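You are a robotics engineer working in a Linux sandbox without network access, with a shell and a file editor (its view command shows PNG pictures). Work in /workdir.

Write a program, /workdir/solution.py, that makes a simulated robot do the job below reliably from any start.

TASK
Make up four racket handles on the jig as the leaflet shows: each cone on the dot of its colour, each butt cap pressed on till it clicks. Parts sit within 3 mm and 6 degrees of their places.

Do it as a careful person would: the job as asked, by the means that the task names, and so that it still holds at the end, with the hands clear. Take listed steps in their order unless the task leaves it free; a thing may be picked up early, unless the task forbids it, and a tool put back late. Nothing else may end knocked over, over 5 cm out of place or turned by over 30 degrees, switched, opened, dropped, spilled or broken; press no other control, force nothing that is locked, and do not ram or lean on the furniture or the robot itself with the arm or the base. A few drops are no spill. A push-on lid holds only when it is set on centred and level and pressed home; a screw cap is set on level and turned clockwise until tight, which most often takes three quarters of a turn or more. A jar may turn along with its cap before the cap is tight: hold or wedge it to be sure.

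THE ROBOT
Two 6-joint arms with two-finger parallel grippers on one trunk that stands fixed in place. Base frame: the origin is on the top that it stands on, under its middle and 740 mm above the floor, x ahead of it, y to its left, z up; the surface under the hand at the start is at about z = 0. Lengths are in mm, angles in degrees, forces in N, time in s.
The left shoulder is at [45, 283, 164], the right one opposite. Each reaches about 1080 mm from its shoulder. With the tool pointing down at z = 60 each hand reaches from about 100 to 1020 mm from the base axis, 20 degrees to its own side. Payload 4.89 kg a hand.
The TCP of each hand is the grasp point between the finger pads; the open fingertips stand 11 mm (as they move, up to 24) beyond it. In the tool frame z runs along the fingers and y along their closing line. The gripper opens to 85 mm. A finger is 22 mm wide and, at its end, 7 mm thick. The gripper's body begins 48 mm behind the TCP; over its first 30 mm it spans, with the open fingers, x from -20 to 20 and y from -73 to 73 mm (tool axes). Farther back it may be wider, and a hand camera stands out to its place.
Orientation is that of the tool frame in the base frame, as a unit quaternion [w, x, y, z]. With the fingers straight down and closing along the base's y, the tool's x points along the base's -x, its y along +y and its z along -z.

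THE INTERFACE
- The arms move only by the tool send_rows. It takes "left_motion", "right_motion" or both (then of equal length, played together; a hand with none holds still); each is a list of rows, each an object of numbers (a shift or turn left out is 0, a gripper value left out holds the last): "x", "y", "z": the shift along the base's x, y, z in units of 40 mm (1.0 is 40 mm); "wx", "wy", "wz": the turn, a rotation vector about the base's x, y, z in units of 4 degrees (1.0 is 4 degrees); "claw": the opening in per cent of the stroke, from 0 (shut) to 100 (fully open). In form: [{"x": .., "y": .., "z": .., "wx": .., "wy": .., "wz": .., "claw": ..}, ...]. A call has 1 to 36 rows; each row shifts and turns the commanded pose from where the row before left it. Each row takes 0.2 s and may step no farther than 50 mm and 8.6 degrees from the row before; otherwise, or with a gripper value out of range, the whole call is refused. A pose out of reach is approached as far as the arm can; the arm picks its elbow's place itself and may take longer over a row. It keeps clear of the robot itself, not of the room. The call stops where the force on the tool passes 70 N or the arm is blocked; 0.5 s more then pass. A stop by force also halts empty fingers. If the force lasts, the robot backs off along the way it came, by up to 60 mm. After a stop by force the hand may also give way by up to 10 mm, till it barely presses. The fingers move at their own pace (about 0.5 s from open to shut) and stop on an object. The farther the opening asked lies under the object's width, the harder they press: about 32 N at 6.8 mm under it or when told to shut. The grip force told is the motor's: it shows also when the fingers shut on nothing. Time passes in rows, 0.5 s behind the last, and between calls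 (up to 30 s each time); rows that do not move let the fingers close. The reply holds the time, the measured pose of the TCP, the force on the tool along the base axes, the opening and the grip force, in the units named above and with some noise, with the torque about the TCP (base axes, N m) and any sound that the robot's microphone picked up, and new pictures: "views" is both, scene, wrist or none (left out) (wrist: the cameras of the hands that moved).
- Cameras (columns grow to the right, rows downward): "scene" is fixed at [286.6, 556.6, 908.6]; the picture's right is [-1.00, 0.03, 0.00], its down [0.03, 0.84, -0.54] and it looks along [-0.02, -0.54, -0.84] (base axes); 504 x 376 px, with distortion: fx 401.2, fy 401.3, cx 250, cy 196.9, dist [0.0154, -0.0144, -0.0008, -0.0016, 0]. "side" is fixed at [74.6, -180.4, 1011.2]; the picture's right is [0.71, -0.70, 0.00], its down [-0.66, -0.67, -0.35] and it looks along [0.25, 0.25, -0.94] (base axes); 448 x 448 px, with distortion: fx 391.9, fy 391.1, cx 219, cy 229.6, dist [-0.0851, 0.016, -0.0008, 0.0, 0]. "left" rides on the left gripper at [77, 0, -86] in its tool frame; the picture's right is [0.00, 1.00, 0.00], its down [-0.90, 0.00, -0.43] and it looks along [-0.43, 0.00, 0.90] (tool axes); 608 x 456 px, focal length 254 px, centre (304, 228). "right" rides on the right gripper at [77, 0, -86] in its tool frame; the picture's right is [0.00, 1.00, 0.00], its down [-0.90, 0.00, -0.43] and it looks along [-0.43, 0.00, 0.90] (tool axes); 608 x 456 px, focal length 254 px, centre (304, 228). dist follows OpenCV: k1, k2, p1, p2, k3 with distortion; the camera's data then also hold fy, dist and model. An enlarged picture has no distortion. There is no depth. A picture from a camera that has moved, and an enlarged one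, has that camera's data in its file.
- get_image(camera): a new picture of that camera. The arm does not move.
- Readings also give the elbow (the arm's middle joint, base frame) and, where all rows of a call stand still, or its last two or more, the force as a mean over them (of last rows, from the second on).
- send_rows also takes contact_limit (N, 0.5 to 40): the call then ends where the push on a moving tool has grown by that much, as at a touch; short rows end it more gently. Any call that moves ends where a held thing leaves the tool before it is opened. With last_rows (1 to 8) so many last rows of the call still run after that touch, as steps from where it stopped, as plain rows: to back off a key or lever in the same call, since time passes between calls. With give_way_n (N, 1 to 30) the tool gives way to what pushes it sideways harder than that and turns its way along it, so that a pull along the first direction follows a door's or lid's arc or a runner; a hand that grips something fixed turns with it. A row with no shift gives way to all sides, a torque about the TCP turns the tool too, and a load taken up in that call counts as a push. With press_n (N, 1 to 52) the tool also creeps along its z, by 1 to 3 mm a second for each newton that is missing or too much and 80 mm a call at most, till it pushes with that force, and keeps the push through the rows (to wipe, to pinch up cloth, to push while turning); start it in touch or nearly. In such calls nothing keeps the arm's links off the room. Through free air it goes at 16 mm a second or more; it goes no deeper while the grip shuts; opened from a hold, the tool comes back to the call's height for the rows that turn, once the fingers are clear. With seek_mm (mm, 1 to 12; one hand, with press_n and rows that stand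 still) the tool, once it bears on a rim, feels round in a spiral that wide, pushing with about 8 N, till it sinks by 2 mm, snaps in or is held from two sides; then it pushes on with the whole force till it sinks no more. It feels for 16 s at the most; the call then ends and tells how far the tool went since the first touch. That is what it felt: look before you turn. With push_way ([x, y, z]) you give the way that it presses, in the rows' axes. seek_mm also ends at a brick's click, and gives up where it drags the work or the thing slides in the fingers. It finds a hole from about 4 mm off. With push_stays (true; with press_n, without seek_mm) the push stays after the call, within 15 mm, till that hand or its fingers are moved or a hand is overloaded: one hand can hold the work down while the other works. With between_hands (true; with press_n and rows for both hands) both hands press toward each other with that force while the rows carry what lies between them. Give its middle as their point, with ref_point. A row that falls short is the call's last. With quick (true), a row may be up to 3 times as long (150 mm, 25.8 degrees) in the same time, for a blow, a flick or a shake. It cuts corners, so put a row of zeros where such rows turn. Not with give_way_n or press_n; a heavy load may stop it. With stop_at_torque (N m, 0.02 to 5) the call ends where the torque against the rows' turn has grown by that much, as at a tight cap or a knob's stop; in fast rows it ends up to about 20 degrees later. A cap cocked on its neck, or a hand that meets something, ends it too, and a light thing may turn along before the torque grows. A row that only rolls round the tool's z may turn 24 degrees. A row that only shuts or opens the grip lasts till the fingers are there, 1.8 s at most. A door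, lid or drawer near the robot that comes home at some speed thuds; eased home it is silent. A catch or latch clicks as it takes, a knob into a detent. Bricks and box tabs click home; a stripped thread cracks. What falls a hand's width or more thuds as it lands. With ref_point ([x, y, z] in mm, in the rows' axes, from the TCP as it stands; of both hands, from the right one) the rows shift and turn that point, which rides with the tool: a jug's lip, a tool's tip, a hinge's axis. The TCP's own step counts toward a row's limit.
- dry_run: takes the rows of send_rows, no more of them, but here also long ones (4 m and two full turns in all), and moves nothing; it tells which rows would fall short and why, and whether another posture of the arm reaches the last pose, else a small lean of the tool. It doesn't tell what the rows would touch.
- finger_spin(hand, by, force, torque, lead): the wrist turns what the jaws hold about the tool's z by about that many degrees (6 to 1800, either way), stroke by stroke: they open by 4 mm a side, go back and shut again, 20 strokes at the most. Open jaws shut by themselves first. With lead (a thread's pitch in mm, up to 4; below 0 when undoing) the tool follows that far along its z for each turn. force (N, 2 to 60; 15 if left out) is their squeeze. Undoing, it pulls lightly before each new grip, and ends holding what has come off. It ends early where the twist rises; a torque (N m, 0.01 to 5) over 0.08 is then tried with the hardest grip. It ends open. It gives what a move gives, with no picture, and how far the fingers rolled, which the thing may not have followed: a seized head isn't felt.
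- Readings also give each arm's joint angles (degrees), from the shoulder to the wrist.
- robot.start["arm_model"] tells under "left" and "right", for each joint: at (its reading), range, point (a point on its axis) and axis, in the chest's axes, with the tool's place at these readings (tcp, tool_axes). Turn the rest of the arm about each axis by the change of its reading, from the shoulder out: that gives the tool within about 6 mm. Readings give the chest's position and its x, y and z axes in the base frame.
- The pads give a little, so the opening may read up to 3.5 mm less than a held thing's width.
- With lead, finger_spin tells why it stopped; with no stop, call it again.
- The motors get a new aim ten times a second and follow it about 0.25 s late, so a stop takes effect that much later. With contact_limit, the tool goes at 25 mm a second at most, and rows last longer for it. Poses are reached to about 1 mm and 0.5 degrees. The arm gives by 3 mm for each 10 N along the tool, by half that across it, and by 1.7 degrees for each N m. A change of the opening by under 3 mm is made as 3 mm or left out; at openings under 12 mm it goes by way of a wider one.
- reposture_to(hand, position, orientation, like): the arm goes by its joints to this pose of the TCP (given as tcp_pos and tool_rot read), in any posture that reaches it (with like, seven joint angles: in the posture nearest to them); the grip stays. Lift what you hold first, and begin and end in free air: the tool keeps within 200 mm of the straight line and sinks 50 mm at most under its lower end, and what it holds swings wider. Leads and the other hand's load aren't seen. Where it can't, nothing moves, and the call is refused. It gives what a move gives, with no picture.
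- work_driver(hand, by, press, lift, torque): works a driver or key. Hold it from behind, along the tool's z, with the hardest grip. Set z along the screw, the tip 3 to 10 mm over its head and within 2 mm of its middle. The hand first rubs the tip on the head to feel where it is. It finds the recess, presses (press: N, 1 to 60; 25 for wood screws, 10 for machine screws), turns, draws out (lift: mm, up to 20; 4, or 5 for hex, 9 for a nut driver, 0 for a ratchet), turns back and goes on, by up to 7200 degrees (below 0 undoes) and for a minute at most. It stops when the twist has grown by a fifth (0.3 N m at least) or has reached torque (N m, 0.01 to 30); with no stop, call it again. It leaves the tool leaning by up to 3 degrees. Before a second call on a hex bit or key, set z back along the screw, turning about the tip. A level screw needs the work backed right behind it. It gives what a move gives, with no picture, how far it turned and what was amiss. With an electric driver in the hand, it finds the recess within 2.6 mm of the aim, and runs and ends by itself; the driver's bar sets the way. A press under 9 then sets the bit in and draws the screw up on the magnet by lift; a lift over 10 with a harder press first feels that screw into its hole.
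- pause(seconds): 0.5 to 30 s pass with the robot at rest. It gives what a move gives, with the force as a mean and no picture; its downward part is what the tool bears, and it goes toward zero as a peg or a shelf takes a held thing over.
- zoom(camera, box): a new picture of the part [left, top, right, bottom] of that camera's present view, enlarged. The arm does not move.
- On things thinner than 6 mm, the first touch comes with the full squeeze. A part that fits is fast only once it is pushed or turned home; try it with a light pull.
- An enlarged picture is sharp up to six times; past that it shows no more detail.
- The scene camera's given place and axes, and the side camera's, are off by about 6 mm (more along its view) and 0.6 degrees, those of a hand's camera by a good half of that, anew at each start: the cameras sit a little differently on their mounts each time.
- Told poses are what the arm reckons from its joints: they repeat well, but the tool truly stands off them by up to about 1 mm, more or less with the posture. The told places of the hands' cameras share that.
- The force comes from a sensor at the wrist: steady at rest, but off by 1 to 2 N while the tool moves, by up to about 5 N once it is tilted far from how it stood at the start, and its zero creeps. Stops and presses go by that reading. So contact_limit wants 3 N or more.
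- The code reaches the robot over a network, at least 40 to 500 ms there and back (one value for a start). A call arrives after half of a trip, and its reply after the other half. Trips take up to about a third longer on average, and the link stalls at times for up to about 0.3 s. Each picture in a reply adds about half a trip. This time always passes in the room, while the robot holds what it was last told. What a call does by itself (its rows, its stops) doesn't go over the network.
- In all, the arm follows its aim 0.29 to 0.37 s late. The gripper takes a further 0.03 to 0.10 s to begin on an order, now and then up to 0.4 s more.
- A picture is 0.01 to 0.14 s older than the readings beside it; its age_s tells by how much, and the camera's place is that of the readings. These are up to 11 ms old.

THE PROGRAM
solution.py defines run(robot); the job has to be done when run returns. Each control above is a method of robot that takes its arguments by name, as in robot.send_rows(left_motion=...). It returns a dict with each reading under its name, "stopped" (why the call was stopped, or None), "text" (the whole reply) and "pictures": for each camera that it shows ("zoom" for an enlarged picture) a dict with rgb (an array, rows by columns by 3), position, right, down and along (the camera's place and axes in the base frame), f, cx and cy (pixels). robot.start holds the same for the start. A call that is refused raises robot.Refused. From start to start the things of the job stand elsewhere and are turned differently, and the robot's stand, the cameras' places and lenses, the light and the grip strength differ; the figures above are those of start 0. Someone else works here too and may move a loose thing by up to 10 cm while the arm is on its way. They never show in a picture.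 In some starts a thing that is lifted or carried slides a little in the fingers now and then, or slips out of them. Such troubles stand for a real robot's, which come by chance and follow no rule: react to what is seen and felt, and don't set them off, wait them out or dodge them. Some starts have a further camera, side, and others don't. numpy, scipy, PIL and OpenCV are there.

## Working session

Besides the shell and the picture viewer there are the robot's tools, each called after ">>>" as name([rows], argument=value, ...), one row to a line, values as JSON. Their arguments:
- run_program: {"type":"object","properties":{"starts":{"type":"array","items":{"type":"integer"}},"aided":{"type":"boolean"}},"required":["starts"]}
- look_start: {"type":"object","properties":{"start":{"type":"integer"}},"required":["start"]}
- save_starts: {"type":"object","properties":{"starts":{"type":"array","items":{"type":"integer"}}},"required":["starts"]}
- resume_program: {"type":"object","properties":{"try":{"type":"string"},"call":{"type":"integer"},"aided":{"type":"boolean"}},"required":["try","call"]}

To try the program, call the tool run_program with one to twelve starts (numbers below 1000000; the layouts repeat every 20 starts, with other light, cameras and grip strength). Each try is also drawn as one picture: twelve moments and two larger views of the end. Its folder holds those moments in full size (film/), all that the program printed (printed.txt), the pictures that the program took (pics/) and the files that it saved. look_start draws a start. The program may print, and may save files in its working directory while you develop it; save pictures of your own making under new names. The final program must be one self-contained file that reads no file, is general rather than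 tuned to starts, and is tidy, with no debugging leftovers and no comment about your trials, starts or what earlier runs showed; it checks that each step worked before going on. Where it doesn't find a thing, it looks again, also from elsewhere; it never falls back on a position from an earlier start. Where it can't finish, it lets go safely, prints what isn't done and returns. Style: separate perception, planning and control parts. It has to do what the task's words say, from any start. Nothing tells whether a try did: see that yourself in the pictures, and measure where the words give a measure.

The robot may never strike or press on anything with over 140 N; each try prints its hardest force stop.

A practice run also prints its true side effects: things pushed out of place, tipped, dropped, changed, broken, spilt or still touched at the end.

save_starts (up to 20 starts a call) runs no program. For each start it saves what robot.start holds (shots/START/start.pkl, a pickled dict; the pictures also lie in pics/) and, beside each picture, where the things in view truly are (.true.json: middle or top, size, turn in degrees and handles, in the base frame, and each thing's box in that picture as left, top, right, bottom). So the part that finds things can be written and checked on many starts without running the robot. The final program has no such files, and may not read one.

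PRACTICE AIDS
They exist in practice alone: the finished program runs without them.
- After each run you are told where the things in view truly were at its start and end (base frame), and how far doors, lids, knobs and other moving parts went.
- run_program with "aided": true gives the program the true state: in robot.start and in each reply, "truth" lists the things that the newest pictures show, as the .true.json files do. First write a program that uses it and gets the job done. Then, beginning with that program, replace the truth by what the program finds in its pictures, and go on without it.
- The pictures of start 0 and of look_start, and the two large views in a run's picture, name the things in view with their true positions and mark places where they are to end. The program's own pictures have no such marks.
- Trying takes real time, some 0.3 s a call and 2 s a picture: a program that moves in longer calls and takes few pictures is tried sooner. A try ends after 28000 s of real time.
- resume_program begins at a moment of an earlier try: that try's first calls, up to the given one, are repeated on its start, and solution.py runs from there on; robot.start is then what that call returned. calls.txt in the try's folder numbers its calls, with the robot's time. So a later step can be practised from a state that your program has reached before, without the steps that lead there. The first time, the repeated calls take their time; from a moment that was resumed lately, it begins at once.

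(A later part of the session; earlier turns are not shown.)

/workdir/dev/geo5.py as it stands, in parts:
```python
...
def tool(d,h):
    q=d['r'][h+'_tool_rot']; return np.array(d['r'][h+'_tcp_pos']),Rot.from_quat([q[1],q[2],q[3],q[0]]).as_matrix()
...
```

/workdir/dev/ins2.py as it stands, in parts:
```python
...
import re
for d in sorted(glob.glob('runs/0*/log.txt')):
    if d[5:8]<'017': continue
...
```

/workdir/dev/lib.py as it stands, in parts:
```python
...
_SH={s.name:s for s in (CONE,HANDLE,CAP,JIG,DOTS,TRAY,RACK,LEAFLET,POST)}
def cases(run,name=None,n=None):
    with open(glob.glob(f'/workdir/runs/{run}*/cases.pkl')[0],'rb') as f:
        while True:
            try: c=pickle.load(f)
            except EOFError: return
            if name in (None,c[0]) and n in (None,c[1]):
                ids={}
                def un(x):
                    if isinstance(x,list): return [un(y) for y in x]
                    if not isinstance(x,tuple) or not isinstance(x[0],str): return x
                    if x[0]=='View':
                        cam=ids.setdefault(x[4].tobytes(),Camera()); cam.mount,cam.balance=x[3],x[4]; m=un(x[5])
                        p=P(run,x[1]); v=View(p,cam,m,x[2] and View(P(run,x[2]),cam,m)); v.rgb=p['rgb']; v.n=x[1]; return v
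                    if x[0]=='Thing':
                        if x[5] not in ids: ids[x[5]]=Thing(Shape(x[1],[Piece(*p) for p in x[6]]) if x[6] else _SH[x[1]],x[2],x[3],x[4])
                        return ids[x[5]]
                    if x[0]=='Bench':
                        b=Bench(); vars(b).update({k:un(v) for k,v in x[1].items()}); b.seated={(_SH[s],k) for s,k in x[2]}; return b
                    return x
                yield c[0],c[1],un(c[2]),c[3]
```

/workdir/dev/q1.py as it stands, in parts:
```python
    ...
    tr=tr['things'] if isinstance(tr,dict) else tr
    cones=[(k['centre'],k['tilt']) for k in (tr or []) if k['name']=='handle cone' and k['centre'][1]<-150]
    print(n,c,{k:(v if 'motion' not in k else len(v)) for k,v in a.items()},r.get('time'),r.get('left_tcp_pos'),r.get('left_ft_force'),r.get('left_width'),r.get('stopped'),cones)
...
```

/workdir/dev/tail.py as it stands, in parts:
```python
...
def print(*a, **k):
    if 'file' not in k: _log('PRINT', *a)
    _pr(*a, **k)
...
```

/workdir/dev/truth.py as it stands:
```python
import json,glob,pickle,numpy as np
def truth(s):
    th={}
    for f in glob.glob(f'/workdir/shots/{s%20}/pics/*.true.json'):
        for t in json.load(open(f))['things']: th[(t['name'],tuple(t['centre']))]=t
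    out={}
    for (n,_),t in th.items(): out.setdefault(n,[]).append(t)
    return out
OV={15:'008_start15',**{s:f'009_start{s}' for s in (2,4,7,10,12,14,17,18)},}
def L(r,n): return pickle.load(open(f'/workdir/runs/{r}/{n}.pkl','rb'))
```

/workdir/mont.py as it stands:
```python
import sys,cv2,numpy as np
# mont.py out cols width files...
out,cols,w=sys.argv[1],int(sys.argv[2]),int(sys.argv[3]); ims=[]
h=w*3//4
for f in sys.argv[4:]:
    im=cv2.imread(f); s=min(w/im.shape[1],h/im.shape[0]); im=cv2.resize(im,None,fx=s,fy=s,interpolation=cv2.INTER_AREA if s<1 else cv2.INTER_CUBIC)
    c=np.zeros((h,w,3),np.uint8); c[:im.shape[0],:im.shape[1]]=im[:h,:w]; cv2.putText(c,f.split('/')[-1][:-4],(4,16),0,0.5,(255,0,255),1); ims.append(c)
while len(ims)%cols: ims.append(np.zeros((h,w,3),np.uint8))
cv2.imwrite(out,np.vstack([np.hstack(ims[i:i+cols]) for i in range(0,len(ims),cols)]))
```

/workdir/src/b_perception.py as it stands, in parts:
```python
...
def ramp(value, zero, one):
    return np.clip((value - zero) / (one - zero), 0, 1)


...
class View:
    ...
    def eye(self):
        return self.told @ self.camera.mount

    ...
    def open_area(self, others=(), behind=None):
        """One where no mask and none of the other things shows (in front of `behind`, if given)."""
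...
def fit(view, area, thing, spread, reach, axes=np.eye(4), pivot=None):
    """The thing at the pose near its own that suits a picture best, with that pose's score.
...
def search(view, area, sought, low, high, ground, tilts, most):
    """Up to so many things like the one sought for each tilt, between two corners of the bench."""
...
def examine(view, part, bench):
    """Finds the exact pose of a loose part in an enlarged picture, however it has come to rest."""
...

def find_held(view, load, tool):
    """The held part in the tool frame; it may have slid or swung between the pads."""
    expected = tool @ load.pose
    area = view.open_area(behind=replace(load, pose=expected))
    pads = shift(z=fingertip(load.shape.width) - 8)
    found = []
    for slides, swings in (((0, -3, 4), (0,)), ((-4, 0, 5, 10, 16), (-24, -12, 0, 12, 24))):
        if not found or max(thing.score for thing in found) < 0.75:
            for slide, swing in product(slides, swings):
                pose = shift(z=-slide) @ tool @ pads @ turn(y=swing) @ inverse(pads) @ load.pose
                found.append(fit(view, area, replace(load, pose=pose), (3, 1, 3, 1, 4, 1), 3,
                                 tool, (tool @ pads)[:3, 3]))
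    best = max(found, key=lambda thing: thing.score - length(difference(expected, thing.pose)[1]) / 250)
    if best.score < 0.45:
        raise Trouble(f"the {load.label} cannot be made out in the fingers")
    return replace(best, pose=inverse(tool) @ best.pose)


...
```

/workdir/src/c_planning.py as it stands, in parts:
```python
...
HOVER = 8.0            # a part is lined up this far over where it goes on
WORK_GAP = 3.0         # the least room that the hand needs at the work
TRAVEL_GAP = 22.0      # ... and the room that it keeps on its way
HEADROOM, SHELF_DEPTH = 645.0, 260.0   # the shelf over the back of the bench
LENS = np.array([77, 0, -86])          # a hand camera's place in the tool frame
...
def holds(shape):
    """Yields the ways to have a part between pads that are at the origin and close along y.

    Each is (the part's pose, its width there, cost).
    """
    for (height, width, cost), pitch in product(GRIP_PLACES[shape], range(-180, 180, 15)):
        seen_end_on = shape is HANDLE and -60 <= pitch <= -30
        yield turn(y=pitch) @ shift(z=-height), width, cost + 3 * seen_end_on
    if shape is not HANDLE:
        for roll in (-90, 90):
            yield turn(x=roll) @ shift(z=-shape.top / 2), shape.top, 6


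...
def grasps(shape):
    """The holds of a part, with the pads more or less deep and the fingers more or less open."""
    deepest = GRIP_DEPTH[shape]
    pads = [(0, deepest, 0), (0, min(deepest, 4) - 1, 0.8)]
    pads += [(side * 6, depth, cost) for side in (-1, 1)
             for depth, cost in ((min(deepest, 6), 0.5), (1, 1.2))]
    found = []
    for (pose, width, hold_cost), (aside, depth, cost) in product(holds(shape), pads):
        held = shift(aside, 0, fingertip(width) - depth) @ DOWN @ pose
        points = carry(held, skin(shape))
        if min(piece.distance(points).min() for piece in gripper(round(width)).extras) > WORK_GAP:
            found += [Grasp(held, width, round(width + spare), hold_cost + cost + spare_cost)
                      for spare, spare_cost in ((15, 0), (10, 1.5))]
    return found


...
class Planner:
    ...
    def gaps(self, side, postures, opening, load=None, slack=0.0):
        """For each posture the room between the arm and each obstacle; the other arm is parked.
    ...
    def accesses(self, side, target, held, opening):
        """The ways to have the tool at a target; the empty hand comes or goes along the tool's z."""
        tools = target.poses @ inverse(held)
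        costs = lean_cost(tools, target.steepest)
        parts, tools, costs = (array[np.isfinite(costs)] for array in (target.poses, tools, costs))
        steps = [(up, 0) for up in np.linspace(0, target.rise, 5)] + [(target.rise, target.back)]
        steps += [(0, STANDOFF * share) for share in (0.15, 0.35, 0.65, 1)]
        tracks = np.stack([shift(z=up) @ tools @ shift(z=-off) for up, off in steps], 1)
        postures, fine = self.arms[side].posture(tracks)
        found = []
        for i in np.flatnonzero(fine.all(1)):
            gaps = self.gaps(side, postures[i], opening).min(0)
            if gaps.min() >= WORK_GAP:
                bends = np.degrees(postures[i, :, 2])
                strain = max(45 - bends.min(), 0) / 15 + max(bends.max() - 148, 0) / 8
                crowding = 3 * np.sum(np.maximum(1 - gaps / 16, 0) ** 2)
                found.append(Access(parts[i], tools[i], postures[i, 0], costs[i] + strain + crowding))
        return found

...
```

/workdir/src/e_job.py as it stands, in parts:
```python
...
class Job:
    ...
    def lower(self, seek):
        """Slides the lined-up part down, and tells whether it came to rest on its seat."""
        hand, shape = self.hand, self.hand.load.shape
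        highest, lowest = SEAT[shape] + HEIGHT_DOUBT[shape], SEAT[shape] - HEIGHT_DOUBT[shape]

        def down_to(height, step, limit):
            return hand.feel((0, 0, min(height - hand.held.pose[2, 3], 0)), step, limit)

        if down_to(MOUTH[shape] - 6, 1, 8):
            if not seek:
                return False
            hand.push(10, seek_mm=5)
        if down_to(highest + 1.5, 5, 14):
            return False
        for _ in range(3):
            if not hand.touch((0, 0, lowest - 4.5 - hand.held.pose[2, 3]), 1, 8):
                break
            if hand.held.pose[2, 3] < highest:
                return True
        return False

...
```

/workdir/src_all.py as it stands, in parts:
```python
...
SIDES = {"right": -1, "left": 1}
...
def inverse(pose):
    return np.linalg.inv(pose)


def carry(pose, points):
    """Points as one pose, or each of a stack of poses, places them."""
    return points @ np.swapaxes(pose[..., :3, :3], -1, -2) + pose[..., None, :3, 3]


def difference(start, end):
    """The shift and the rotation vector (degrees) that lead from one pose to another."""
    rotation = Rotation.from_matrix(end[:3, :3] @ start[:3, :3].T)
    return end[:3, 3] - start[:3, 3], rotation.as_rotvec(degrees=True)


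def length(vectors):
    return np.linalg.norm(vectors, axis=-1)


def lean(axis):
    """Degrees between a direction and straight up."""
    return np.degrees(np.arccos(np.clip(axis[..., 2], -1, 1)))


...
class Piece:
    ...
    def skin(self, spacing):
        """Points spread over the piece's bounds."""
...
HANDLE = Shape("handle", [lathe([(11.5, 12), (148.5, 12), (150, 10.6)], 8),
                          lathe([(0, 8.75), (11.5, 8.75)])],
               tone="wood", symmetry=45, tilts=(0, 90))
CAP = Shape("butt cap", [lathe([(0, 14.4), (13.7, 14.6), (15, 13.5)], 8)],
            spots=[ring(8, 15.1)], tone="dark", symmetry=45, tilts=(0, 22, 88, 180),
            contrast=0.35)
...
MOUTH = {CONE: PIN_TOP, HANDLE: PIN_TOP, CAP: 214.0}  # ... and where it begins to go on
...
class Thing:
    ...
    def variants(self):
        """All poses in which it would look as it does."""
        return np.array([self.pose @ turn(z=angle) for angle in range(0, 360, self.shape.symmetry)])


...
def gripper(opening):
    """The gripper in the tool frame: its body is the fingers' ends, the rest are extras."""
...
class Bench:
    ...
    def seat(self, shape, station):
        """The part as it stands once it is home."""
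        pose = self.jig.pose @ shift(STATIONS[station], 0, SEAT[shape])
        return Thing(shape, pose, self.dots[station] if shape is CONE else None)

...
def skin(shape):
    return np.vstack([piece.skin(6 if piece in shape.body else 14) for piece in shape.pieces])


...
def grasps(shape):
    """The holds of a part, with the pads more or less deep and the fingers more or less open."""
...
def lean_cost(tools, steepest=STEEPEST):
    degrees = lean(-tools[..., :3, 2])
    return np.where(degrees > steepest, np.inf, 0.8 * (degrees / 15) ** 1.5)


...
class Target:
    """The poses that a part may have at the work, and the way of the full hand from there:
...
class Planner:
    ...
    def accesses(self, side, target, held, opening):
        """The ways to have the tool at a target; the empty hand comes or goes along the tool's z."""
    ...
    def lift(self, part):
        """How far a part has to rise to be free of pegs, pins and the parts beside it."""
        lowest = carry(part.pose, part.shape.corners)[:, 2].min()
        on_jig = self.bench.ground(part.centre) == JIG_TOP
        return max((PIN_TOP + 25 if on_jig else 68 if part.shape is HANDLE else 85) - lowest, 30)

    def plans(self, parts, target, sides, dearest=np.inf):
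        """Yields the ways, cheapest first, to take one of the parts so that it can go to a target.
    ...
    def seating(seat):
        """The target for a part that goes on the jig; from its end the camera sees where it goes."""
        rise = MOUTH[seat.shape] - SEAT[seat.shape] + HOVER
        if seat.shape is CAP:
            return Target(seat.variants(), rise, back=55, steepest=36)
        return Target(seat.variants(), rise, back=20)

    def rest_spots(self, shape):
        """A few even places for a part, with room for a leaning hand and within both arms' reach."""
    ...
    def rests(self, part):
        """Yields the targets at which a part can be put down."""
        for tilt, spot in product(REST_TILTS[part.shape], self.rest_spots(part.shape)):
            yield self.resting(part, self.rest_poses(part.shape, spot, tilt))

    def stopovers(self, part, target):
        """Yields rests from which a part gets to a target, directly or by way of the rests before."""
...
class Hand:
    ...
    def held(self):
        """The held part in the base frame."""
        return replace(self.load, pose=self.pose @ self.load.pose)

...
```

```bash
cd /workdir && cat dev/mc.py; tail -n 400 runs/023_start72/log.txt | grep -v "plan None" | tail -22 | cut -c1-170
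```

```text
"""mc.py kind first count: displaced parts; is there a plan?"""
from p7 import *
kind={'cone':CONE,'cap':CAP,'handle':HANDLE}[sys.argv[1]]
LAY=[s for s in range(20) if s!=6]
def first(pl,part,tg):
    fails=0
    for p in pl.plans([part],tg,{s:0 for s in SIDES}):
        return p
def case(seed):
    rng=np.random.default_rng(seed)
    while True:
        s=LAY[rng.integers(len(LAY))]
        b=bench(s)
        if sum(p.shape is kind for p in b.loose)==4: break
    poses={}; pl=Planner(b,arms,lambda s:poses[s]); poses.update(pl.parks)
    st=pl.stations(); n=rng.integers(4)
    for shape in PARTS:
        for k in st[:n if shape is kind else 4]:
            lab=b.seat(shape,k).label
            b.loose.remove(next(p for p in b.loose if p.label==lab)); b.seated.add((shape,k))
        if shape is kind: break
    seat=b.seat(kind,st[n]); part=next(p for p in b.loose if p.label==seat.label)
    b.loose.remove(part); c=part.centre
    for _ in range(2000):
        a=rng.uniform(0,2*np.pi); r=rng.uniform(30,100)
        tilt={CONE:80,HANDLE:90,CAP:rng.choice([0,0,180,90])}[kind]
        at=attitudes(kind,tilt); pose=shift(c[0]+r*np.cos(a),c[1]+r*np.sin(a))@at[rng.integers(len(at))]
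        pose=shift(z=b.ground(carry(pose,kind.middle))[0])@pose
        pts=carry(pose,np.vstack([kind.corners,kind.corners*.5+kind.middle*.5]+([skin(kind)] if kind is HANDLE else [])))+(0,0,.3 + (kind is HANDLE))
        if min(t.distance(pts).min() for t in b.things())>0: break
    part.pose=pose; b.loose.append(part)
    return s,b,pl,part,seat
def solve(b,pl,part,seat):
    out=[]
    for _ in range(4):
        p=first(pl,part,pl.seating(seat))
        if p: return out+[f'seat c{p.cost:.0f} g{p.grasp.cost}']
        for tg in pl.stopovers(part,pl.seating(seat)):
            p=first(pl,part,tg); tilt=f'{lean(tg.poses[0][:3,2]):.0f}/{len(tg.poses)}'
            if p: break
        else: return out+['FAIL']
        b.loose.remove(part)
        a=pl.accesses(p.side,tg,p.grasp.held,p.grasp.opening); a.sort(key=lambda a:a.cost+pl.travel_cost(p.pick.posture,a.posture))
        part.pose=a[0].part; b.loose.append(part); out.append(f'rest{tilt} c{p.cost:.0f} g{p.grasp.cost}')
    return out+['FAIL-loop']
if __name__=='__main__':
    seeds=range(int(sys.argv[2]),int(sys.argv[2])+int(sys.argv[3])) if len(sys.argv)==4 else [int(a) for a in sys.argv[4:]]
    for seed in seeds:
        t0=time.time(); s,b,pl,part,seat=case(seed); c=part.centre; t=part.tilt
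        print(seed,'layout',s,c,round(t),solve(b,pl,part,seat),f'{time.time()-t0:.0f}s'); sys.stdout.flush()
[728 2321s]      right {'contact_limit': 5} [255.0, -74.8, 29.2] F [0.1, 0.0, 1.5] w 29.3 stopped in row 20 (right hand): the force on the tool changed by as mu []
[729 2323s]      right {'contact_limit': 5} [255.0, -74.8, 29.2] F [0.3, 0.1, 1.3] w 29.3 stopped in row 4 (right hand): the force on the tool changed by as muc []
[736 2333s]   examine butt cap [255.  -73.7   7.5] h179.7 t180.0 s1.00
[739 2383s]   plan right c3.4 g0 open44 lean0 pick2.1 [255.  -73.7  28.8]
[741 2385s]   examine butt cap [254.4 -73.7   7.5] h179.8 t180.0 s1.00
[743 2387s]   plan right c3.3 g0 open44 lean0 pick2.1 [254.4 -73.7  28.8]
[751 2410s]      right {'contact_limit': 5} [360.7, -45.0, 29.4] F [0.0, 0.2, 0.9] w 29.3 stopped in row 20 (right hand): the force on the tool changed by as mu []
[752 2412s]      right {'contact_limit': 5} [360.7, -45.0, 29.4] F [0.0, 0.1, 1.3] w 29.3 stopped in row 3 (right hand): the force on the tool changed by as muc []
[759 2421s]   examine butt cap [361.3 -44.    7.5] h179.8 t180.0 s1.00
[762 2472s]   plan right c3.4 g0 open44 lean0 pick2.1 [361.3 -44.   28.8]
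[764 2474s]   examine butt cap [360.9 -43.6   7.5] h179.7 t180.0 s1.00
[766 2476s]   plan right c3.3 g0 open44 lean0 pick2.1 [360.9 -43.6  28.8]
[775 2500s]      right {'contact_limit': 5} [255.5, -74.6, 30.3] F [0.5, 0.1, 0.8] w 29.3 stopped in row 18 (right hand): the force on the tool changed by as mu []
[776 2502s]      right {'contact_limit': 5} [255.5, -74.6, 30.3] F [0.6, 0.2, 0.8] w 29.3 stopped in row 3 (right hand): the force on the tool changed by as muc []
[783 2511s]   examine butt cap [256.6 -73.5   7.5] h179.2 t180.0 s1.00
[786 2564s]   plan right c3.4 g0 open44 lean0 pick2.1 [256.6 -73.5  28.8]
[788 2566s]   examine butt cap [256.1 -73.8   7.5] h179.1 t180.0 s1.00
[790 2568s]   plan right c3.3 g0 open44 lean0 pick2.1 [256.1 -73.8  28.8]
[801 2594s]      right {'contact_limit': 5} [360.3, -45.1, 29.0] F [0.4, 0.0, 0.8] w 29.3 stopped in row 20 (right hand): the force on the tool changed by as mu []
[802 2595s]      right {'contact_limit': 5} [360.4, -45.1, 29.0] F [0.4, 0.1, 1.0] w 29.3 stopped in row 3 (right hand): the force on the tool changed by as muc []
[804 2600s] PRINT Trouble: the butt cap cannot be reached
[808 2605s] PRINT Not done: station 4 has no butt cap
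```

```bash
cd /workdir && export OMP_NUM_THREADS=1 && sed -n 1,14p dev/p7.py | cut -c1-220 && cat > dev/d72.py <<'E'
from p7 import *
import lib
def state(run,n):
    for name,k,a,truth in lib.cases(run,'examine',n): pass
    view,part,b=a; lib.examine(*a)
    poses={}; pl=lib.Planner(b,arms,lambda s:poses[s]); poses.update(pl.parks)
    return b,pl,part
if __name__=='__main__':
  for n in (454,479):
    b,pl,part=state('023_start72',n); print(part.centre,part.tilt,list(pl.rest_spots(CAP)))
    tg=pl.seating(b.seat(CAP,3))
    for rest in pl.stopovers(part,tg):
        p=next(pl.plans([part],rest,dict.fromkeys(SIDES,0)),None)
        print('  rest',round(float(lean(rest.poses[0][:3,2]))),rest.poses[0][:3,3],len(rest.poses),p and (p.side,round(p.cost,1),p.grasp.cost,lean(-p.pick.tool[:3,2]).round()))
        if p: break
E
python dev/d72.py
```

```text
from lib import *
st=pickle.load(open('shots/15/start.pkl','rb'))
arms={h:Arm(st['arm_model'][h],np.array(st['chest position'])) for h in SIDES}
def bench(s):
    t=truth(s); b=Bench()
    if 'cone board' in t: d=np.round((np.array(t['cone board'][0]['centre'][:2])-(250,-245))/50)*50
    else: d=np.array(t['red t-shirt'][0]['centre'][:2])-(267,-544)
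    b.low=np.array([-60,-654+d[1]]); b.high=np.array([640,704])+d
    lf=t['handle leaflet'][0]['centre']
    b.clutter=[Thing(LEAFLET,shift(lf[0]-96,lf[1])@turn(y=-LEAFLET_SLOPE))]
    for c,a,(x,y) in (((269,-550),36,(52,90)),((270,578),90,(64,70))): b.clutter.append(Thing(Shape('heap',[block((-x,x),(-y,y),(0,90))]),shift(*(d+c))@turn(z=a)))
    j=t['handle jig'][0]; b.jig=Thing(JIG,shift(*j['centre'][:2])@turn(z=j['yaw'])); b.dots=list(COLOURS)
    hs=np.array([k['centre'][:2] for k in t['wooden handle']]); e=hs[2]-hs[0]
    b.boards=[Thing(TRAY,shift(*(d+(250,-245)))),Thing(RACK,shift(*hs.mean(0))@turn(z=np.degrees(np.arctan2(e[1],e[0]))))]
[255.72 -76.06   7.5 ] 179.99999914622634 [array([360., -45.,   0.]), array([450., 330.,   0.]), array([ 225., -120.,    0.])]
  rest 0 [360. -45.   0.] 8 None
  rest 0 [450. 330.   0.] 8 None
  rest 0 [ 225. -120.    0.] 8 None
  rest 88 [356.25 -51.49  14.39] 32 None
  rest 88 [446.25 323.51  14.39] 40 None
  rest 88 [ 217.5  -120.     14.39] 24 None
  rest 0 [360. -45.   0.] 8 None
  rest 0 [450. 330.   0.] 8 None
  rest 0 [ 225. -120.    0.] 8 None
  rest 88 [352.5  -45.    14.39] 96 None
  rest 88 [442.5  330.    14.39] 96 None
  rest 88 [ 217.5  -120.     14.39] 96 None
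  rest 180 [360. -45.  15.] 8 ('left', np.float64(4.0), 0, np.float64(0.0))
[360.91 -46.81   7.5 ] 179.99999829245272 [array([255., -75.,   0.]), array([450., 330.,   0.]), array([ 345., -120.,    0.])]
  rest 0 [255. -75.   0.] 8 None
  rest 0 [450. 330.   0.] 8 None
  rest 0 [ 345. -120.    0.] 8 None
  rest 88 [247.5  -75.    14.39] 40 None
  rest 88 [446.25 323.51  14.39] 32 None
  rest 88 [ 341.25 -126.49   14.39] 32 None
  rest 0 [255. -75.   0.] 8 None
  rest 0 [450. 330.   0.] 8 None
  rest 0 [ 345. -120.    0.] 8 None
  rest 88 [247.5  -75.    14.39] 96 None
  rest 88 [442.5  330.    14.39] 96 None
  rest 88 [ 337.5  -120.     14.39] 96 None
  rest 180 [255. -75.  15.] 8 ('left', np.float64(4.0), 0, np.float64(0.0))
```

```bash
cd /workdir && export OMP_NUM_THREADS=1 && cat > dev/d72b.py <<'E'
from d72 import *
from lib import *
b,pl,part=state('023_start72',454)
rest=[r for r in pl.rests(part)][3]
for g in grasps(CAP):
    t=inverse(g.held)
    a,c=lean_cost(part.variants()@t).min(),lean_cost(rest.poses@t).min()
    if np.isfinite(a+c):
        tools=part.variants()@t
        z=carry(tools[0],skin(gripper(g.opening)))[:,2].min()
        if z>1.5: print(g.cost,g.opening,g.held[:3,3].round(1),g.held[:3,2].round(2),'z',z.round(2),[(len(pl.accesses(s,Target(part.variants(),pl.lift(part)),g.held,g.opening)),len(pl.accesses(s,rest,g.held,g.opening))) for s in SIDES])
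E
python dev/d72b.py; grep -h " 180 " v/mc_cap.txt | cut -c1-150 | head -12
```

```text
0.5 44 [ 0.7  0.  16. ] [0.71 0.   0.71] z 3.46 [(4, 0), (3, 0)]
2.0 39 [ 0.7  0.  16. ] [0.71 0.   0.71] z 2.95 [(0, 0), (0, 0)]
1.2 44 [ 0.7  0.  17.5] [0.71 0.   0.71] z 4.52 [(4, 0), (3, 0)]
2.7 39 [ 0.7  0.  17.5] [0.71 0.   0.71] z 4.01 [(4, 0), (3, 0)]
0.5 44 [-0.7  0.  16. ] [-0.71  0.    0.71] z 3.46 [(4, 0), (5, 0)]
2.0 39 [-0.7  0.  16. ] [-0.71  0.    0.71] z 2.95 [(0, 0), (0, 0)]
1.2 44 [-0.7  0.  17.5] [-0.71  0.    0.71] z 4.52 [(4, 0), (4, 0)]
2.7 39 [-0.7  0.  17.5] [-0.71  0.    0.71] z 4.01 [(4, 0), (4, 0)]
16 layout 11 [ 223.82 -143.58   15.5 ] 180 ['rest90/56 c16 g1.2', 'rest0/8 c18 g1.2', 'seat c4 g0'] 28s
24 layout 8 [ 171.73 -259.43    7.5 ] 180 ['rest90/48 c17 g1.2', 'rest0/8 c16 g1.2', 'seat c4 g0'] 21s
27 layout 0 [ 398.98 -175.57   15.5 ] 180 ['rest90/32 c17 g1.2', 'rest0/8 c16 g1.2', 'seat c4 g0'] 26s
44 layout 13 [ 154.35 -110.09    7.5 ] 180 ['rest90/80 c16 g1.2', 'rest0/8 c15 g1.2', 'seat c4 g0'] 40s
45 layout 18 [ 217.62 -203.43    7.5 ] 180 ['rest180/8 c9 g0.5', 'rest90/32 c16 g1.2', 'rest0/8 c16 g1.2', 'seat c4 g0'] 67s
49 layout 0 [ 196.14 -295.75    7.5 ] 180 ['rest90/32 c15 g1.2', 'rest0/8 c16 g1.2', 'seat c4 g0'] 30s
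53 layout 15 [ 291.68 -361.17   15.5 ] 180 ['rest90/56 c17 g1.2', 'rest0/8 c16 g1.2', 'seat c4 g0'] 20s
56 layout 7 [ 298.1  -218.54   15.5 ] 180 ['rest90/40 c16 g1.2', 'rest0/8 c16 g1.2', 'seat c4 g0'] 58s
58 layout 10 [ 359.24 -313.22    7.5 ] 180 ['rest90/40 c16 g1.2', 'rest0/8 c17 g1.2', 'seat c4 g0'] 27s
61 layout 9 [ 162.58 -307.25    7.5 ] 180 ['rest90/56 c17 g1.2', 'rest0/8 c17 g1.2', 'seat c4 g0'] 20s
63 layout 9 [ 247.72 -226.13   15.5 ] 180 ['rest90/56 c16 g1.2', 'rest0/8 c17 g1.2', 'seat c4 g0'] 21s
66 layout 18 [ 200.66 -329.86   15.5 ] 180 ['rest90/32 c15 g1.2', 'rest0/8 c15 g1.2', 'seat c4 g0'] 19s
```

```bash
cd /workdir && export OMP_NUM_THREADS=1 && cp -r src dev/src_023 && python - <<'E'
import sys; sys.path.insert(0,'dev'); from sub import sub
sub('src/c_planning.py',[
('''WORK_GAP = 3.0         # the least room that the hand needs at the work
TRAVEL_GAP = 22.0      # ... and the room that it keeps on its way
''','''WORK_GAP = 3.0         # the room that the hand needs at the work
LEAST_GAP = 1.5        # ... what it makes do with where there is no other way
TRAVEL_GAP = 22.0      # ... and the room that it keeps on its way
'''),
('''    pads += [(side * 6, depth, cost)''','''    pads += [(side * 5, depth, cost)'''),
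('''            if gaps.min() >= WORK_GAP:
''','''            if gaps.min() >= LEAST_GAP:
'''),
('''                crowding = 3 * np.sum(np.maximum(1 - gaps / 16, 0) ** 2)
''','''                crowding = np.sum(3 * ramp(gaps, 16, 0) ** 2 + 8 * ramp(gaps, WORK_GAP, LEAST_GAP))
''')])
E
python dev/d72.py; (python dev/mc.py cap 0 80 > v/mc_cap2.txt 2>&1 &) ; for s in 61 67 70; do echo == $s; grep -B22 "PRINT Trouble: \(there is no way\|the .* does not go on\)" runs/023_start$s/log.txt | grep -v "stopped in row.*the force on" | cut -c1-150 | sed 's/{.*}//' ; done
```

```text
[255.72 -76.06   7.5 ] 179.99999914622634 [array([360., -45.,   0.]), array([450., 330.,   0.]), array([ 225., -120.,    0.])]
  rest 0 [360. -45.   0.] 8 None
  rest 0 [450. 330.   0.] 8 None
  rest 0 [ 225. -120.    0.] 8 None
  rest 88 [356.25 -51.49  14.39] 32 ('right', np.float64(15.5), 1.2, np.float64(45.0))
[360.91 -46.81   7.5 ] 179.99999829245272 [array([255., -75.,   0.]), array([450., 330.,   0.]), array([ 345., -120.,    0.])]
  rest 0 [255. -75.   0.] 8 None
  rest 0 [450. 330.   0.] 8 None
  rest 0 [ 345. -120.    0.] 8 None
  rest 88 [247.5  -75.    14.39] 40 ('left', np.float64(15.8), 1.2, np.float64(45.0))
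== 61
[ 77  222s]   lower from [160.4 -29.9 128.9] t0.4
[ 80  238s]   lower True [159.6 -30.4  26.9] F [-1.0, 0.0, 1.7]
[ 84  246s]   seated yellow cone [158.6 -30.4  52.2] h89.7 t0.1 s0.63 off [-1.2 -0.8  1.6]
[ 84  246s] == cone 1
[ 86  251s]   plan right c1.9 g0 open40 lean1 pick0.9 [ 351.  -177.7   65.3]
[ 87  253s]     track True butt cap [ 308.7 -280.7   11.9] h45.9 t19.5 s0.99 moved [-4.   1.1  0.4]
[ 87  253s]     track True butt cap [ 253.9 -265.9   15.5] h26.2 t0.0 s0.91 moved [-4.1  1.3  0. ]
[ 88  254s]   examine blue cone [ 346.1 -176.6   32.6] h7.3 t0.0 s0.99
[ 90  258s]   plan right c1.6 g0 open40 lean0 pick0.9 [ 346.1 -176.6   65.3]
[ 98  278s]   held blue cone [160.2  41.1 175.8] h44.7 t1.0 s1.00 moved [ 0.4  0.9 -1.8] [-0.  -1.1 -0. ]
[ 99  279s]   lower from [159.6  40.8 129. ] t0.1
[103  298s]   lower True [159.5  39.8  27.2] F [-0.8, -3.9, 2.1]
[107  304s]   seated blue cone [158.8  39.4  52.4] h87.1 t0.1 s0.57 off [-0.9 -1.1  1.8]
[107  304s] == cone 2
[114  316s]   plan left c3.8 g0 open40 lean1 pick0.9 [ 191.2 -253.1   65.3]
[116  317s]   examine red cone [ 193.3 -253.7   32.6] h15.1 t0.0 s0.99
[118  320s]   plan left c1.6 g0 open40 lean0 pick0.9 [ 193.3 -253.7   65.3]
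[125  340s]     track True jig [160.6  75.4  25.8] h90.6 t0.0 s0.96 moved [ 0.7 -0.1  0. ]
[126  341s]   held red cone [160.  109.8 194.8] h-44.9 t20.6 s0.60 moved [  8.4  -0.7 -19.4] [ -1.8 -20.2  -0.2]
[126  341s] PRINT Trouble: there is no way to the seat of the red cone
== 67
[176  510s]   lower from [131.8 -60.  129.1] t0.2
[180  525s]   lower False [128.6 -53.2  93.7] F [-0.6, 4.0, 0.4]
[185  533s]   held yellow cone [137.  -73.7 162.5] h-69.9 t0.8 s0.83 moved [-2.2  0.   2.2] [-0.2  1.  -0.3]
[186  535s]   lower from [131.7 -60.2 128.8] t0.2
[191  549s]   lower False [128.1 -53.8  91.1] F [-0.8, 8.0, 2.5]
[196  557s]   held yellow cone [137.2 -75.  167.5] h-70.1 t1.4 s0.83 moved [ 0.6 -0.  -1.3] [-0.5  1.4 -0.7]
[197  559s]   lower from [131.6 -59.7 128.8] t0.2
[200  568s]   lower False [130.6 -57.1  96.8] F [-0.4, 5.7, 1.9]
[205  576s]   held yellow cone [137.1 -73.5 166.4] h-69.8 t0.5 s0.87 moved [ 0.2 -0.1 -0.2] [-0.4  0.5 -0.6]
[206  578s]   lower from [132.4 -60.  128.9] t0.1
[209  587s]   lower False [130.7 -58.5  96.5] F [-1.3, 5.1, 1.6]
[210  591s] PRINT Trouble: the yellow cone does not go on
== 70
[ 58  225s]       butt cap [ 417.  -112.2   12.9] h2.5 t23.3 s1.00
[ 58  225s]       butt cap [ 311.8 -132.4   15.5] h16.3 t0.0 s1.00
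[ 58  225s] == cone 1
[ 62  243s]   plan right c2.4 g0 open40 lean1 pick0.9 [ 484.  -244.    65.3]
[ 64  245s]   examine blue cone [ 484.4 -243.5   32.6] h4.1 t0.0 s0.96
[ 66  247s]   plan right c1.6 g0 open40 lean0 pick0.9 [ 484.4 -243.5   65.3]
[ 75  264s]   held blue cone [263.8  21.5 169. ] h-93.5 t1.4 s0.69 moved [-3.3  1.5  4.1] [-0.1 -1.6 -0.1]
[ 76  266s]   lower from [264.1  26.2 128.9] t0.2
[ 78  272s]   lower False [264.3  26.5 115.7] F [-0.2, 0.2, 0.6]
[ 83  278s]   held blue cone [262.5  25.1 173.3] h-93.6 t1.3 s0.72 moved [-0.1 -0.3  0.6] [ 0.4 -1.3  0.1]
[ 84  280s]   lower from [264.   25.9 129. ] t0.1
[ 86  286s]   lower False [264.   26.4 115. ] F [0.1, -0.8, 1.2]
[ 91  292s]   held blue cone [262.9  24.8 173.7] h-93.5 t0.2 s0.67 moved [ 0.1 -0.1 -0.5] [ 0.1 -0.2 -0.2]
[ 92  294s]   lower from [263.8  26.4 129.7] t0.2
[ 94  301s]   lower False [263.7  26.4 115.2] F [0.9, -0.5, 0.7]
[ 99  307s]   held blue cone [263.1  24.9 173.7] h-93.0 t1.2 s0.67 moved [ 0.6  0.2 -0. ] [ 0.2 -1.4  0. ]
[101  311s]   lower from [263.3  26.7 129.1] t0.1
[103  318s]   lower False [263.   26.6 115.6] F [0.5, -0.7, 1.7]
[104  320s] PRINT Trouble: the blue cone does not go on
```

```bash
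cd /workdir && sed -n '/\[ 75 /,/\[125 /p' runs/023_start70/log.txt | grep -v "^\[.*\]       \(handle\|butt\|cone board\|jig\)" | cut -c1-250 | sed "s/stopped in row [0-9]* (right hand): //; s/the force on the tool changed.*/TOUCH/" | head -50; echo; sed -n '/\[16[0-9] /,/\[191 /p' runs/023_start67/log.txt | cut -c1-250 | sed "s/stopped in row [0-9]* (right hand): //; s/the force on the tool changed.*/TOUCH/" | tail -22; python mont.py v/a.png 3 480 runs/023_start70/o075_held.jpg runs/023_start70/o083_held.jpg runs/023_start61/o126_held.jpg $(ls runs/023_start67/o1[6-9]*_held.jpg | tail -3)
```

```text
[ 75  264s]   held blue cone [263.8  21.5 169. ] h-93.5 t1.4 s0.69 moved [-3.3  1.5  4.1] [-0.1 -1.6 -0.1]
[ 76  266s]   lower from [264.1  26.2 128.9] t0.2
[ 78  272s]      right {'contact_limit': 14} [263.2, 29.4, 177.2] F [-0.2, 0.2, 0.6] w 25.5 TOUCH
[ 78  272s]   lower False [264.3  26.5 115.7] F [-0.2, 0.2, 0.6]
[ 83  278s]   held blue cone [262.5  25.1 173.3] h-93.6 t1.3 s0.72 moved [-0.1 -0.3  0.6] [ 0.4 -1.3  0.1]
[ 84  280s]   lower from [264.   25.9 129. ] t0.1
[ 86  286s]      right {'contact_limit': 14} [262.8, 29.3, 177.2] F [0.1, -0.8, 1.2] w 25.3 TOUCH
[ 86  286s]   lower False [264.   26.4 115. ] F [0.1, -0.8, 1.2]
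[ 91  292s]   held blue cone [262.9  24.8 173.7] h-93.5 t0.2 s0.67 moved [ 0.1 -0.1 -0.5] [ 0.1 -0.2 -0.2]
[ 92  294s]   lower from [263.8  26.4 129.7] t0.2
[ 94  301s]      right {'contact_limit': 14} [262.7, 29.4, 176.9] F [0.9, -0.5, 0.7] w 25.3 TOUCH
[ 94  301s]   lower False [263.7  26.4 115.2] F [0.9, -0.5, 0.7]
[ 99  307s]   held blue cone [263.1  24.9 173.7] h-93.0 t1.2 s0.67 moved [ 0.6  0.2 -0. ] [ 0.2 -1.4  0. ]
[101  311s]   lower from [263.3  26.7 129.1] t0.1
[103  318s]      right {'contact_limit': 14} [261.6, 28.6, 177.2] F [0.5, -0.7, 1.7] w 25.3 TOUCH
[103  318s]   lower False [263.   26.6 115.6] F [0.5, -0.7, 1.7]
[104  320s] PRINT Trouble: the blue cone does not go on
[122  388s] survey True [ -54. -594.] [792. 750.] ['yellow', 'blue', 'red', 'green'] [('leaflet', array([558.,  96.])), ('heap', array([423., 627.])), ('heap', array([ 426., -495.]))]
[122  388s]       yellow cone [ 410.1 -157.5   32.6] h-1.7 t1.1 s0.99
[122  388s]       blue cone [466.2   1.8  24.6] h-4.6 t0.3 s1.00
[122  388s]       red cone [ 373.7 -199.4   32.6] h1.2 t1.2 s0.99
[122  388s]       green cone [ 455.7 -173.6   32.6] h11.0 t0.7 s1.00
[122  388s] == cone 0
[125  407s]   plan right c2.3 g0 open40 lean1 pick0.9 [ 409.4 -157.4   65.3]

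[161  479s]   plan left c11.8 g0.5 open40 lean35 pick4.7 [ 347.4 -111.9   31.7]
[163  480s]   examine yellow cone [354.9 -93.6  11.2] h-105.8 t79.6 s1.00
[165  483s]   plan left c9.6 g0.5 open40 lean35 pick4.6 [ 346.5 -113.6   32.5]
[175  508s]   held yellow cone [137.8 -78.  168.2] h-70.1 t7.8 s0.76 moved [-0.2 -0.6 -0.7] [ 0.1 -7.6 -0. ]
[176  510s]   lower from [131.8 -60.  129.1] t0.2
[178  520s]      left {'contact_limit': 14} [136.8, -72.1, 144.8] F [1.0, 3.2, -0.1] w 25.2 stopped in row 6 (left hand): TOUCH
[179  523s]      left {'contact_limit': 14} [135.4, -70.2, 141.4] F [-1.2, 7.6, 1.6] w 25.2 stopped in row 4 (left hand): TOUCH
[180  525s]      left {'contact_limit': 14} [135.5, -69.7, 140.4] F [-0.6, 4.0, 0.4] w 25.2 stopped in row 3 (left hand): TOUCH
[180  525s]   lower False [128.6 -53.2  93.7] F [-0.6, 4.0, 0.4]
[185  533s]   held yellow cone [137.  -73.7 162.5] h-69.9 t0.8 s0.83 moved [-2.2  0.   2.2] [-0.2  1.  -0.3]
[186  535s]   lower from [131.7 -60.2 128.8] t0.2
[188  542s]      left {'contact_limit': 14} [136.5, -73.8, 147.0] F [-0.8, 6.0, 1.2] w 25.2 stopped in row 7 (left hand): TOUCH
[189  544s]      left {'contact_limit': 14} [136.8, -73.0, 145.2] F [0.3, 2.8, 0.2] w 25.2 stopped in row 3 (left hand): TOUCH
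[190  547s]      left {'contact_limit': 14} [135.2, -71.1, 141.8] F [-1.0, 6.7, 1.9] w 25.2 stopped in row 3 (left hand): TOUCH
[191  549s]      left {'contact_limit': 14} [134.8, -70.6, 141.3] F [-0.8, 8.0, 2.5] w 25.2 stopped in row 3 (left hand): TOUCH
```

View /workdir/v/a.png

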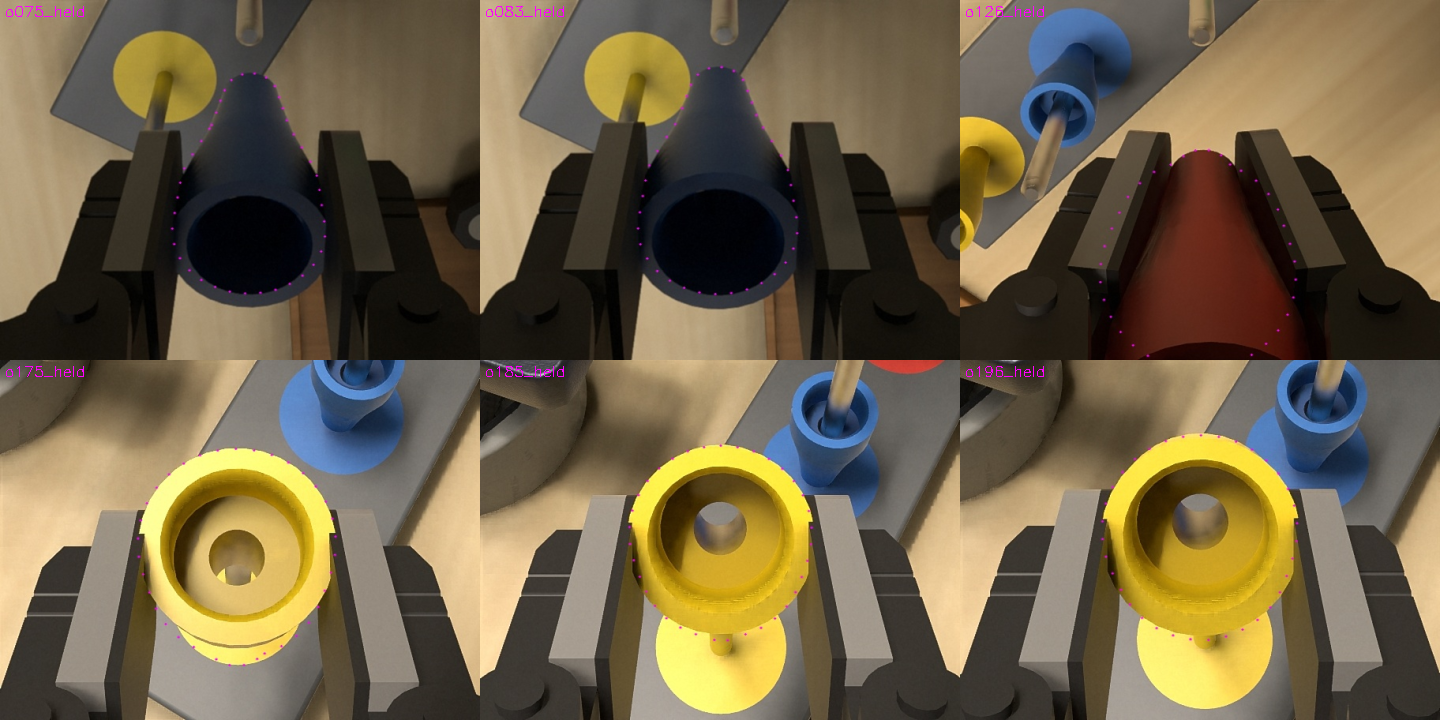

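```bash
cd /workdir && export OMP_NUM_THREADS=1 && python - <<'E'
import sys; sys.path.insert(0,'dev'); from sub import sub
sub('src/e_job.py',[
('''down_to(MOUTH[shape] - 6, 1, 8)''','''down_to(max(MOUTH[shape] - 16, highest + 2), 1, 8)''')])
sub('src/c_planning.py',[
('''        seen_end_on = shape is HANDLE and -60 <= pitch <= -30
''','''        seen_end_on = shape is not CAP and -60 <= pitch <= -30
''')])
sub('src/b_perception.py',[
('''    """The held part in the tool frame; it may have slid or swung between the pads."""
    expected = tool @ load.pose
    area = view.open_area(behind=replace(load, pose=expected))
''','''    """The held part in the tool frame; it may have slid or swung between the pads.

    Seen end on, its outline does not tell a small swing.
    """
    expected = tool @ load.pose
    area = view.open_area(behind=replace(load, pose=expected))
    sight = view.eye[:3, 3] - carry(expected, load.shape.middle)[0]
    end_on = abs(sight @ expected[:3, 2]) > 0.96 * length(sight)
    spread = (3, 1, 3, 0, 0, 0) if end_on else (3, 1, 3, 1, 4, 1)
'''),
('''                found.append(fit(view, area, replace(load, pose=pose), (3, 1, 3, 1, 4, 1), 3,
                                 tool, (tool @ pads)[:3, 3]))
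''','''                found.append(fit(view, area, replace(load, pose=pose), spread, 3, tool, (tool @ pads)[:3, 3]))
''')])
E
cat > dev/eo.py <<'E'
import sys; sys.path.insert(0,'dev')
from lib import *
import re
NM={'cone':'handle cone','handle':'wooden handle','butt cap':'butt cap'}
for d in sorted(glob.glob('runs/0*/log.txt')):
    if d[5:8]<'017': continue
    run=d.split('/')[1]; want=[]; first=False; firsts=set()
    for l in open(d):
        if ' examine ' in l: first=True
        m=re.search(r'\[ *(\d+).*  held ',l)
        if m:
            if first: firsts.add(int(m.group(1)))
            first=False
    with open(d.replace('log.txt','cases.pkl'),'rb') as f:
        while True:
            try: c=pickle.load(f)
            except EOFError: break
            if c[0]=='find_held' and c[1] in firsts:
                p=c[2][1][2]; s=np.array([77,0,-86])-p[:3,3]-p[:3,2]*_SH[c[2][1][1]].top/2
                if abs(s@p[:3,2])>.96*length(s): want.append(c[1])
    for n in want:
        for _,_,a,truth in cases(run,'find_held',n):
            try: r=find_held(*a)
            except Trouble as e: print(run,n,e); continue
            t=replace(r,pose=a[2]@r.pose); k=[k for k in truth if k['name']==NM[r.shape.name]]
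            k=k and min(k,key=lambda k:length(t.centre-k['centre']))
            print(run[:3],run[9:],n,r.label,'s%.2f'%r.score,'swing %.0f'%length(difference(a[1].pose,r.pose)[1]),'shift',(r.centre-a[1].centre).round(1),k and ((t.centre-k['centre']).round(1),round(float(t.tilt)),k['tilt']))
E
sed -i 's/^from lib import \*/from lib import *\nfrom lib import _SH/' dev/eo.py; python dev/eo.py | sed 's/array//'; cat v/mc_cap2.txt | wc -l; grep FAIL v/mc_cap2.txt
```

```text
017 26 143 yellow cone s1.00 swing 0 shift [-2.6 -0.9 -2.9] (([ 1.9, -2.7,  2.3]), 0, 4)
017 39 412 butt cap s1.00 swing 0 shift [-1.9  0.4 -0.7] (([0.2, 1. , 0.4]), 0, 2)
018 20 252 green cone s0.84 swing 0 shift [-3.3 -1.2  4.6] (([-0. ,  1.2, -2.3]), 0, 1)
018 30 289 blue cone s0.71 swing 0 shift [-1.6 -0.6 -1.7] (([ 3.7, -1.7,  0.4]), 0, 3)
018 30 483 handle s0.91 swing 0 shift [-3.7 -0.6  4.3] (([-0.5,  0.1, -2.7]), 0, 1)
019 20 305 green cone s0.89 swing 0 shift [-2.5  0.7  4.1] (([-0.8,  0.5, -2.4]), 0, 1)
019 30 173 blue cone s0.76 swing 12 shift [ 1.1 -0.7 -1.6] (([ 0.6, -0.5,  1.4]), 12, 6)
019 35 172 yellow cone s0.86 swing 0 shift [-4.9 -0.5  5.6] (([-0.5, -1.5, -3.1]), 0, 4)
019 35 207 green cone s0.90 swing 0 shift [-1.8  0.4  4. ] (([ 1.1, -0. , -1.9]), 0, 2)
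020 30 195 green cone s0.88 swing 0 shift [-4.9 -0.7  3.3] (([ 2.2, -0.7, -2.2]), 0, 1)
020 30 253 blue cone s0.89 swing 0 shift [-4.1 -0.5  4.8] (([ 1.9, -0.3, -1.9]), 0, 2)
020 35 199 yellow cone s0.71 swing 0 shift [ 0.4 -0.1 -4.1] (([ 1.4, -2.9,  6.4]), 0, 1)
020 35 261 green cone s0.76 swing 12 shift [ 6.8 -0.5 -3.6] (([ 1.1, -1.9,  8.7]), 12, 2)
020 39 199 yellow cone s0.78 swing 24 shift [10.7  0.7 -4.4] (([-4.8,  0.3, 13.5]), 24, 1)
021 43 167 yellow cone s0.84 swing 0 shift [-1.9 -0.7  0.1] []
021 43 222 yellow cone s0.95 swing 12 shift [-0.4 -0.   4.3] []
021 46 150 yellow cone s0.72 swing 12 shift [-6.3  0.6  2.5] []
022 54 121 red cone s1.00 swing 0 shift [-2.1 -0.3  0.1] []
023 61 185 red cone s0.87 swing 0 shift [-1.6  0.5  4.5] []
023 66 149 yellow cone s0.89 swing 0 shift [-3.2 -0.6  4.3] []
023 67 175 yellow cone s0.79 swing 24 shift [ 8.7 -0.5 -0.8] []
023 68 167 red cone s0.68 swing 0 shift [ 2.8 -1.  -6.1] []
023 70 255 green cone s0.87 swing 0 shift [-5.8  0.7  3.9] []
10
```

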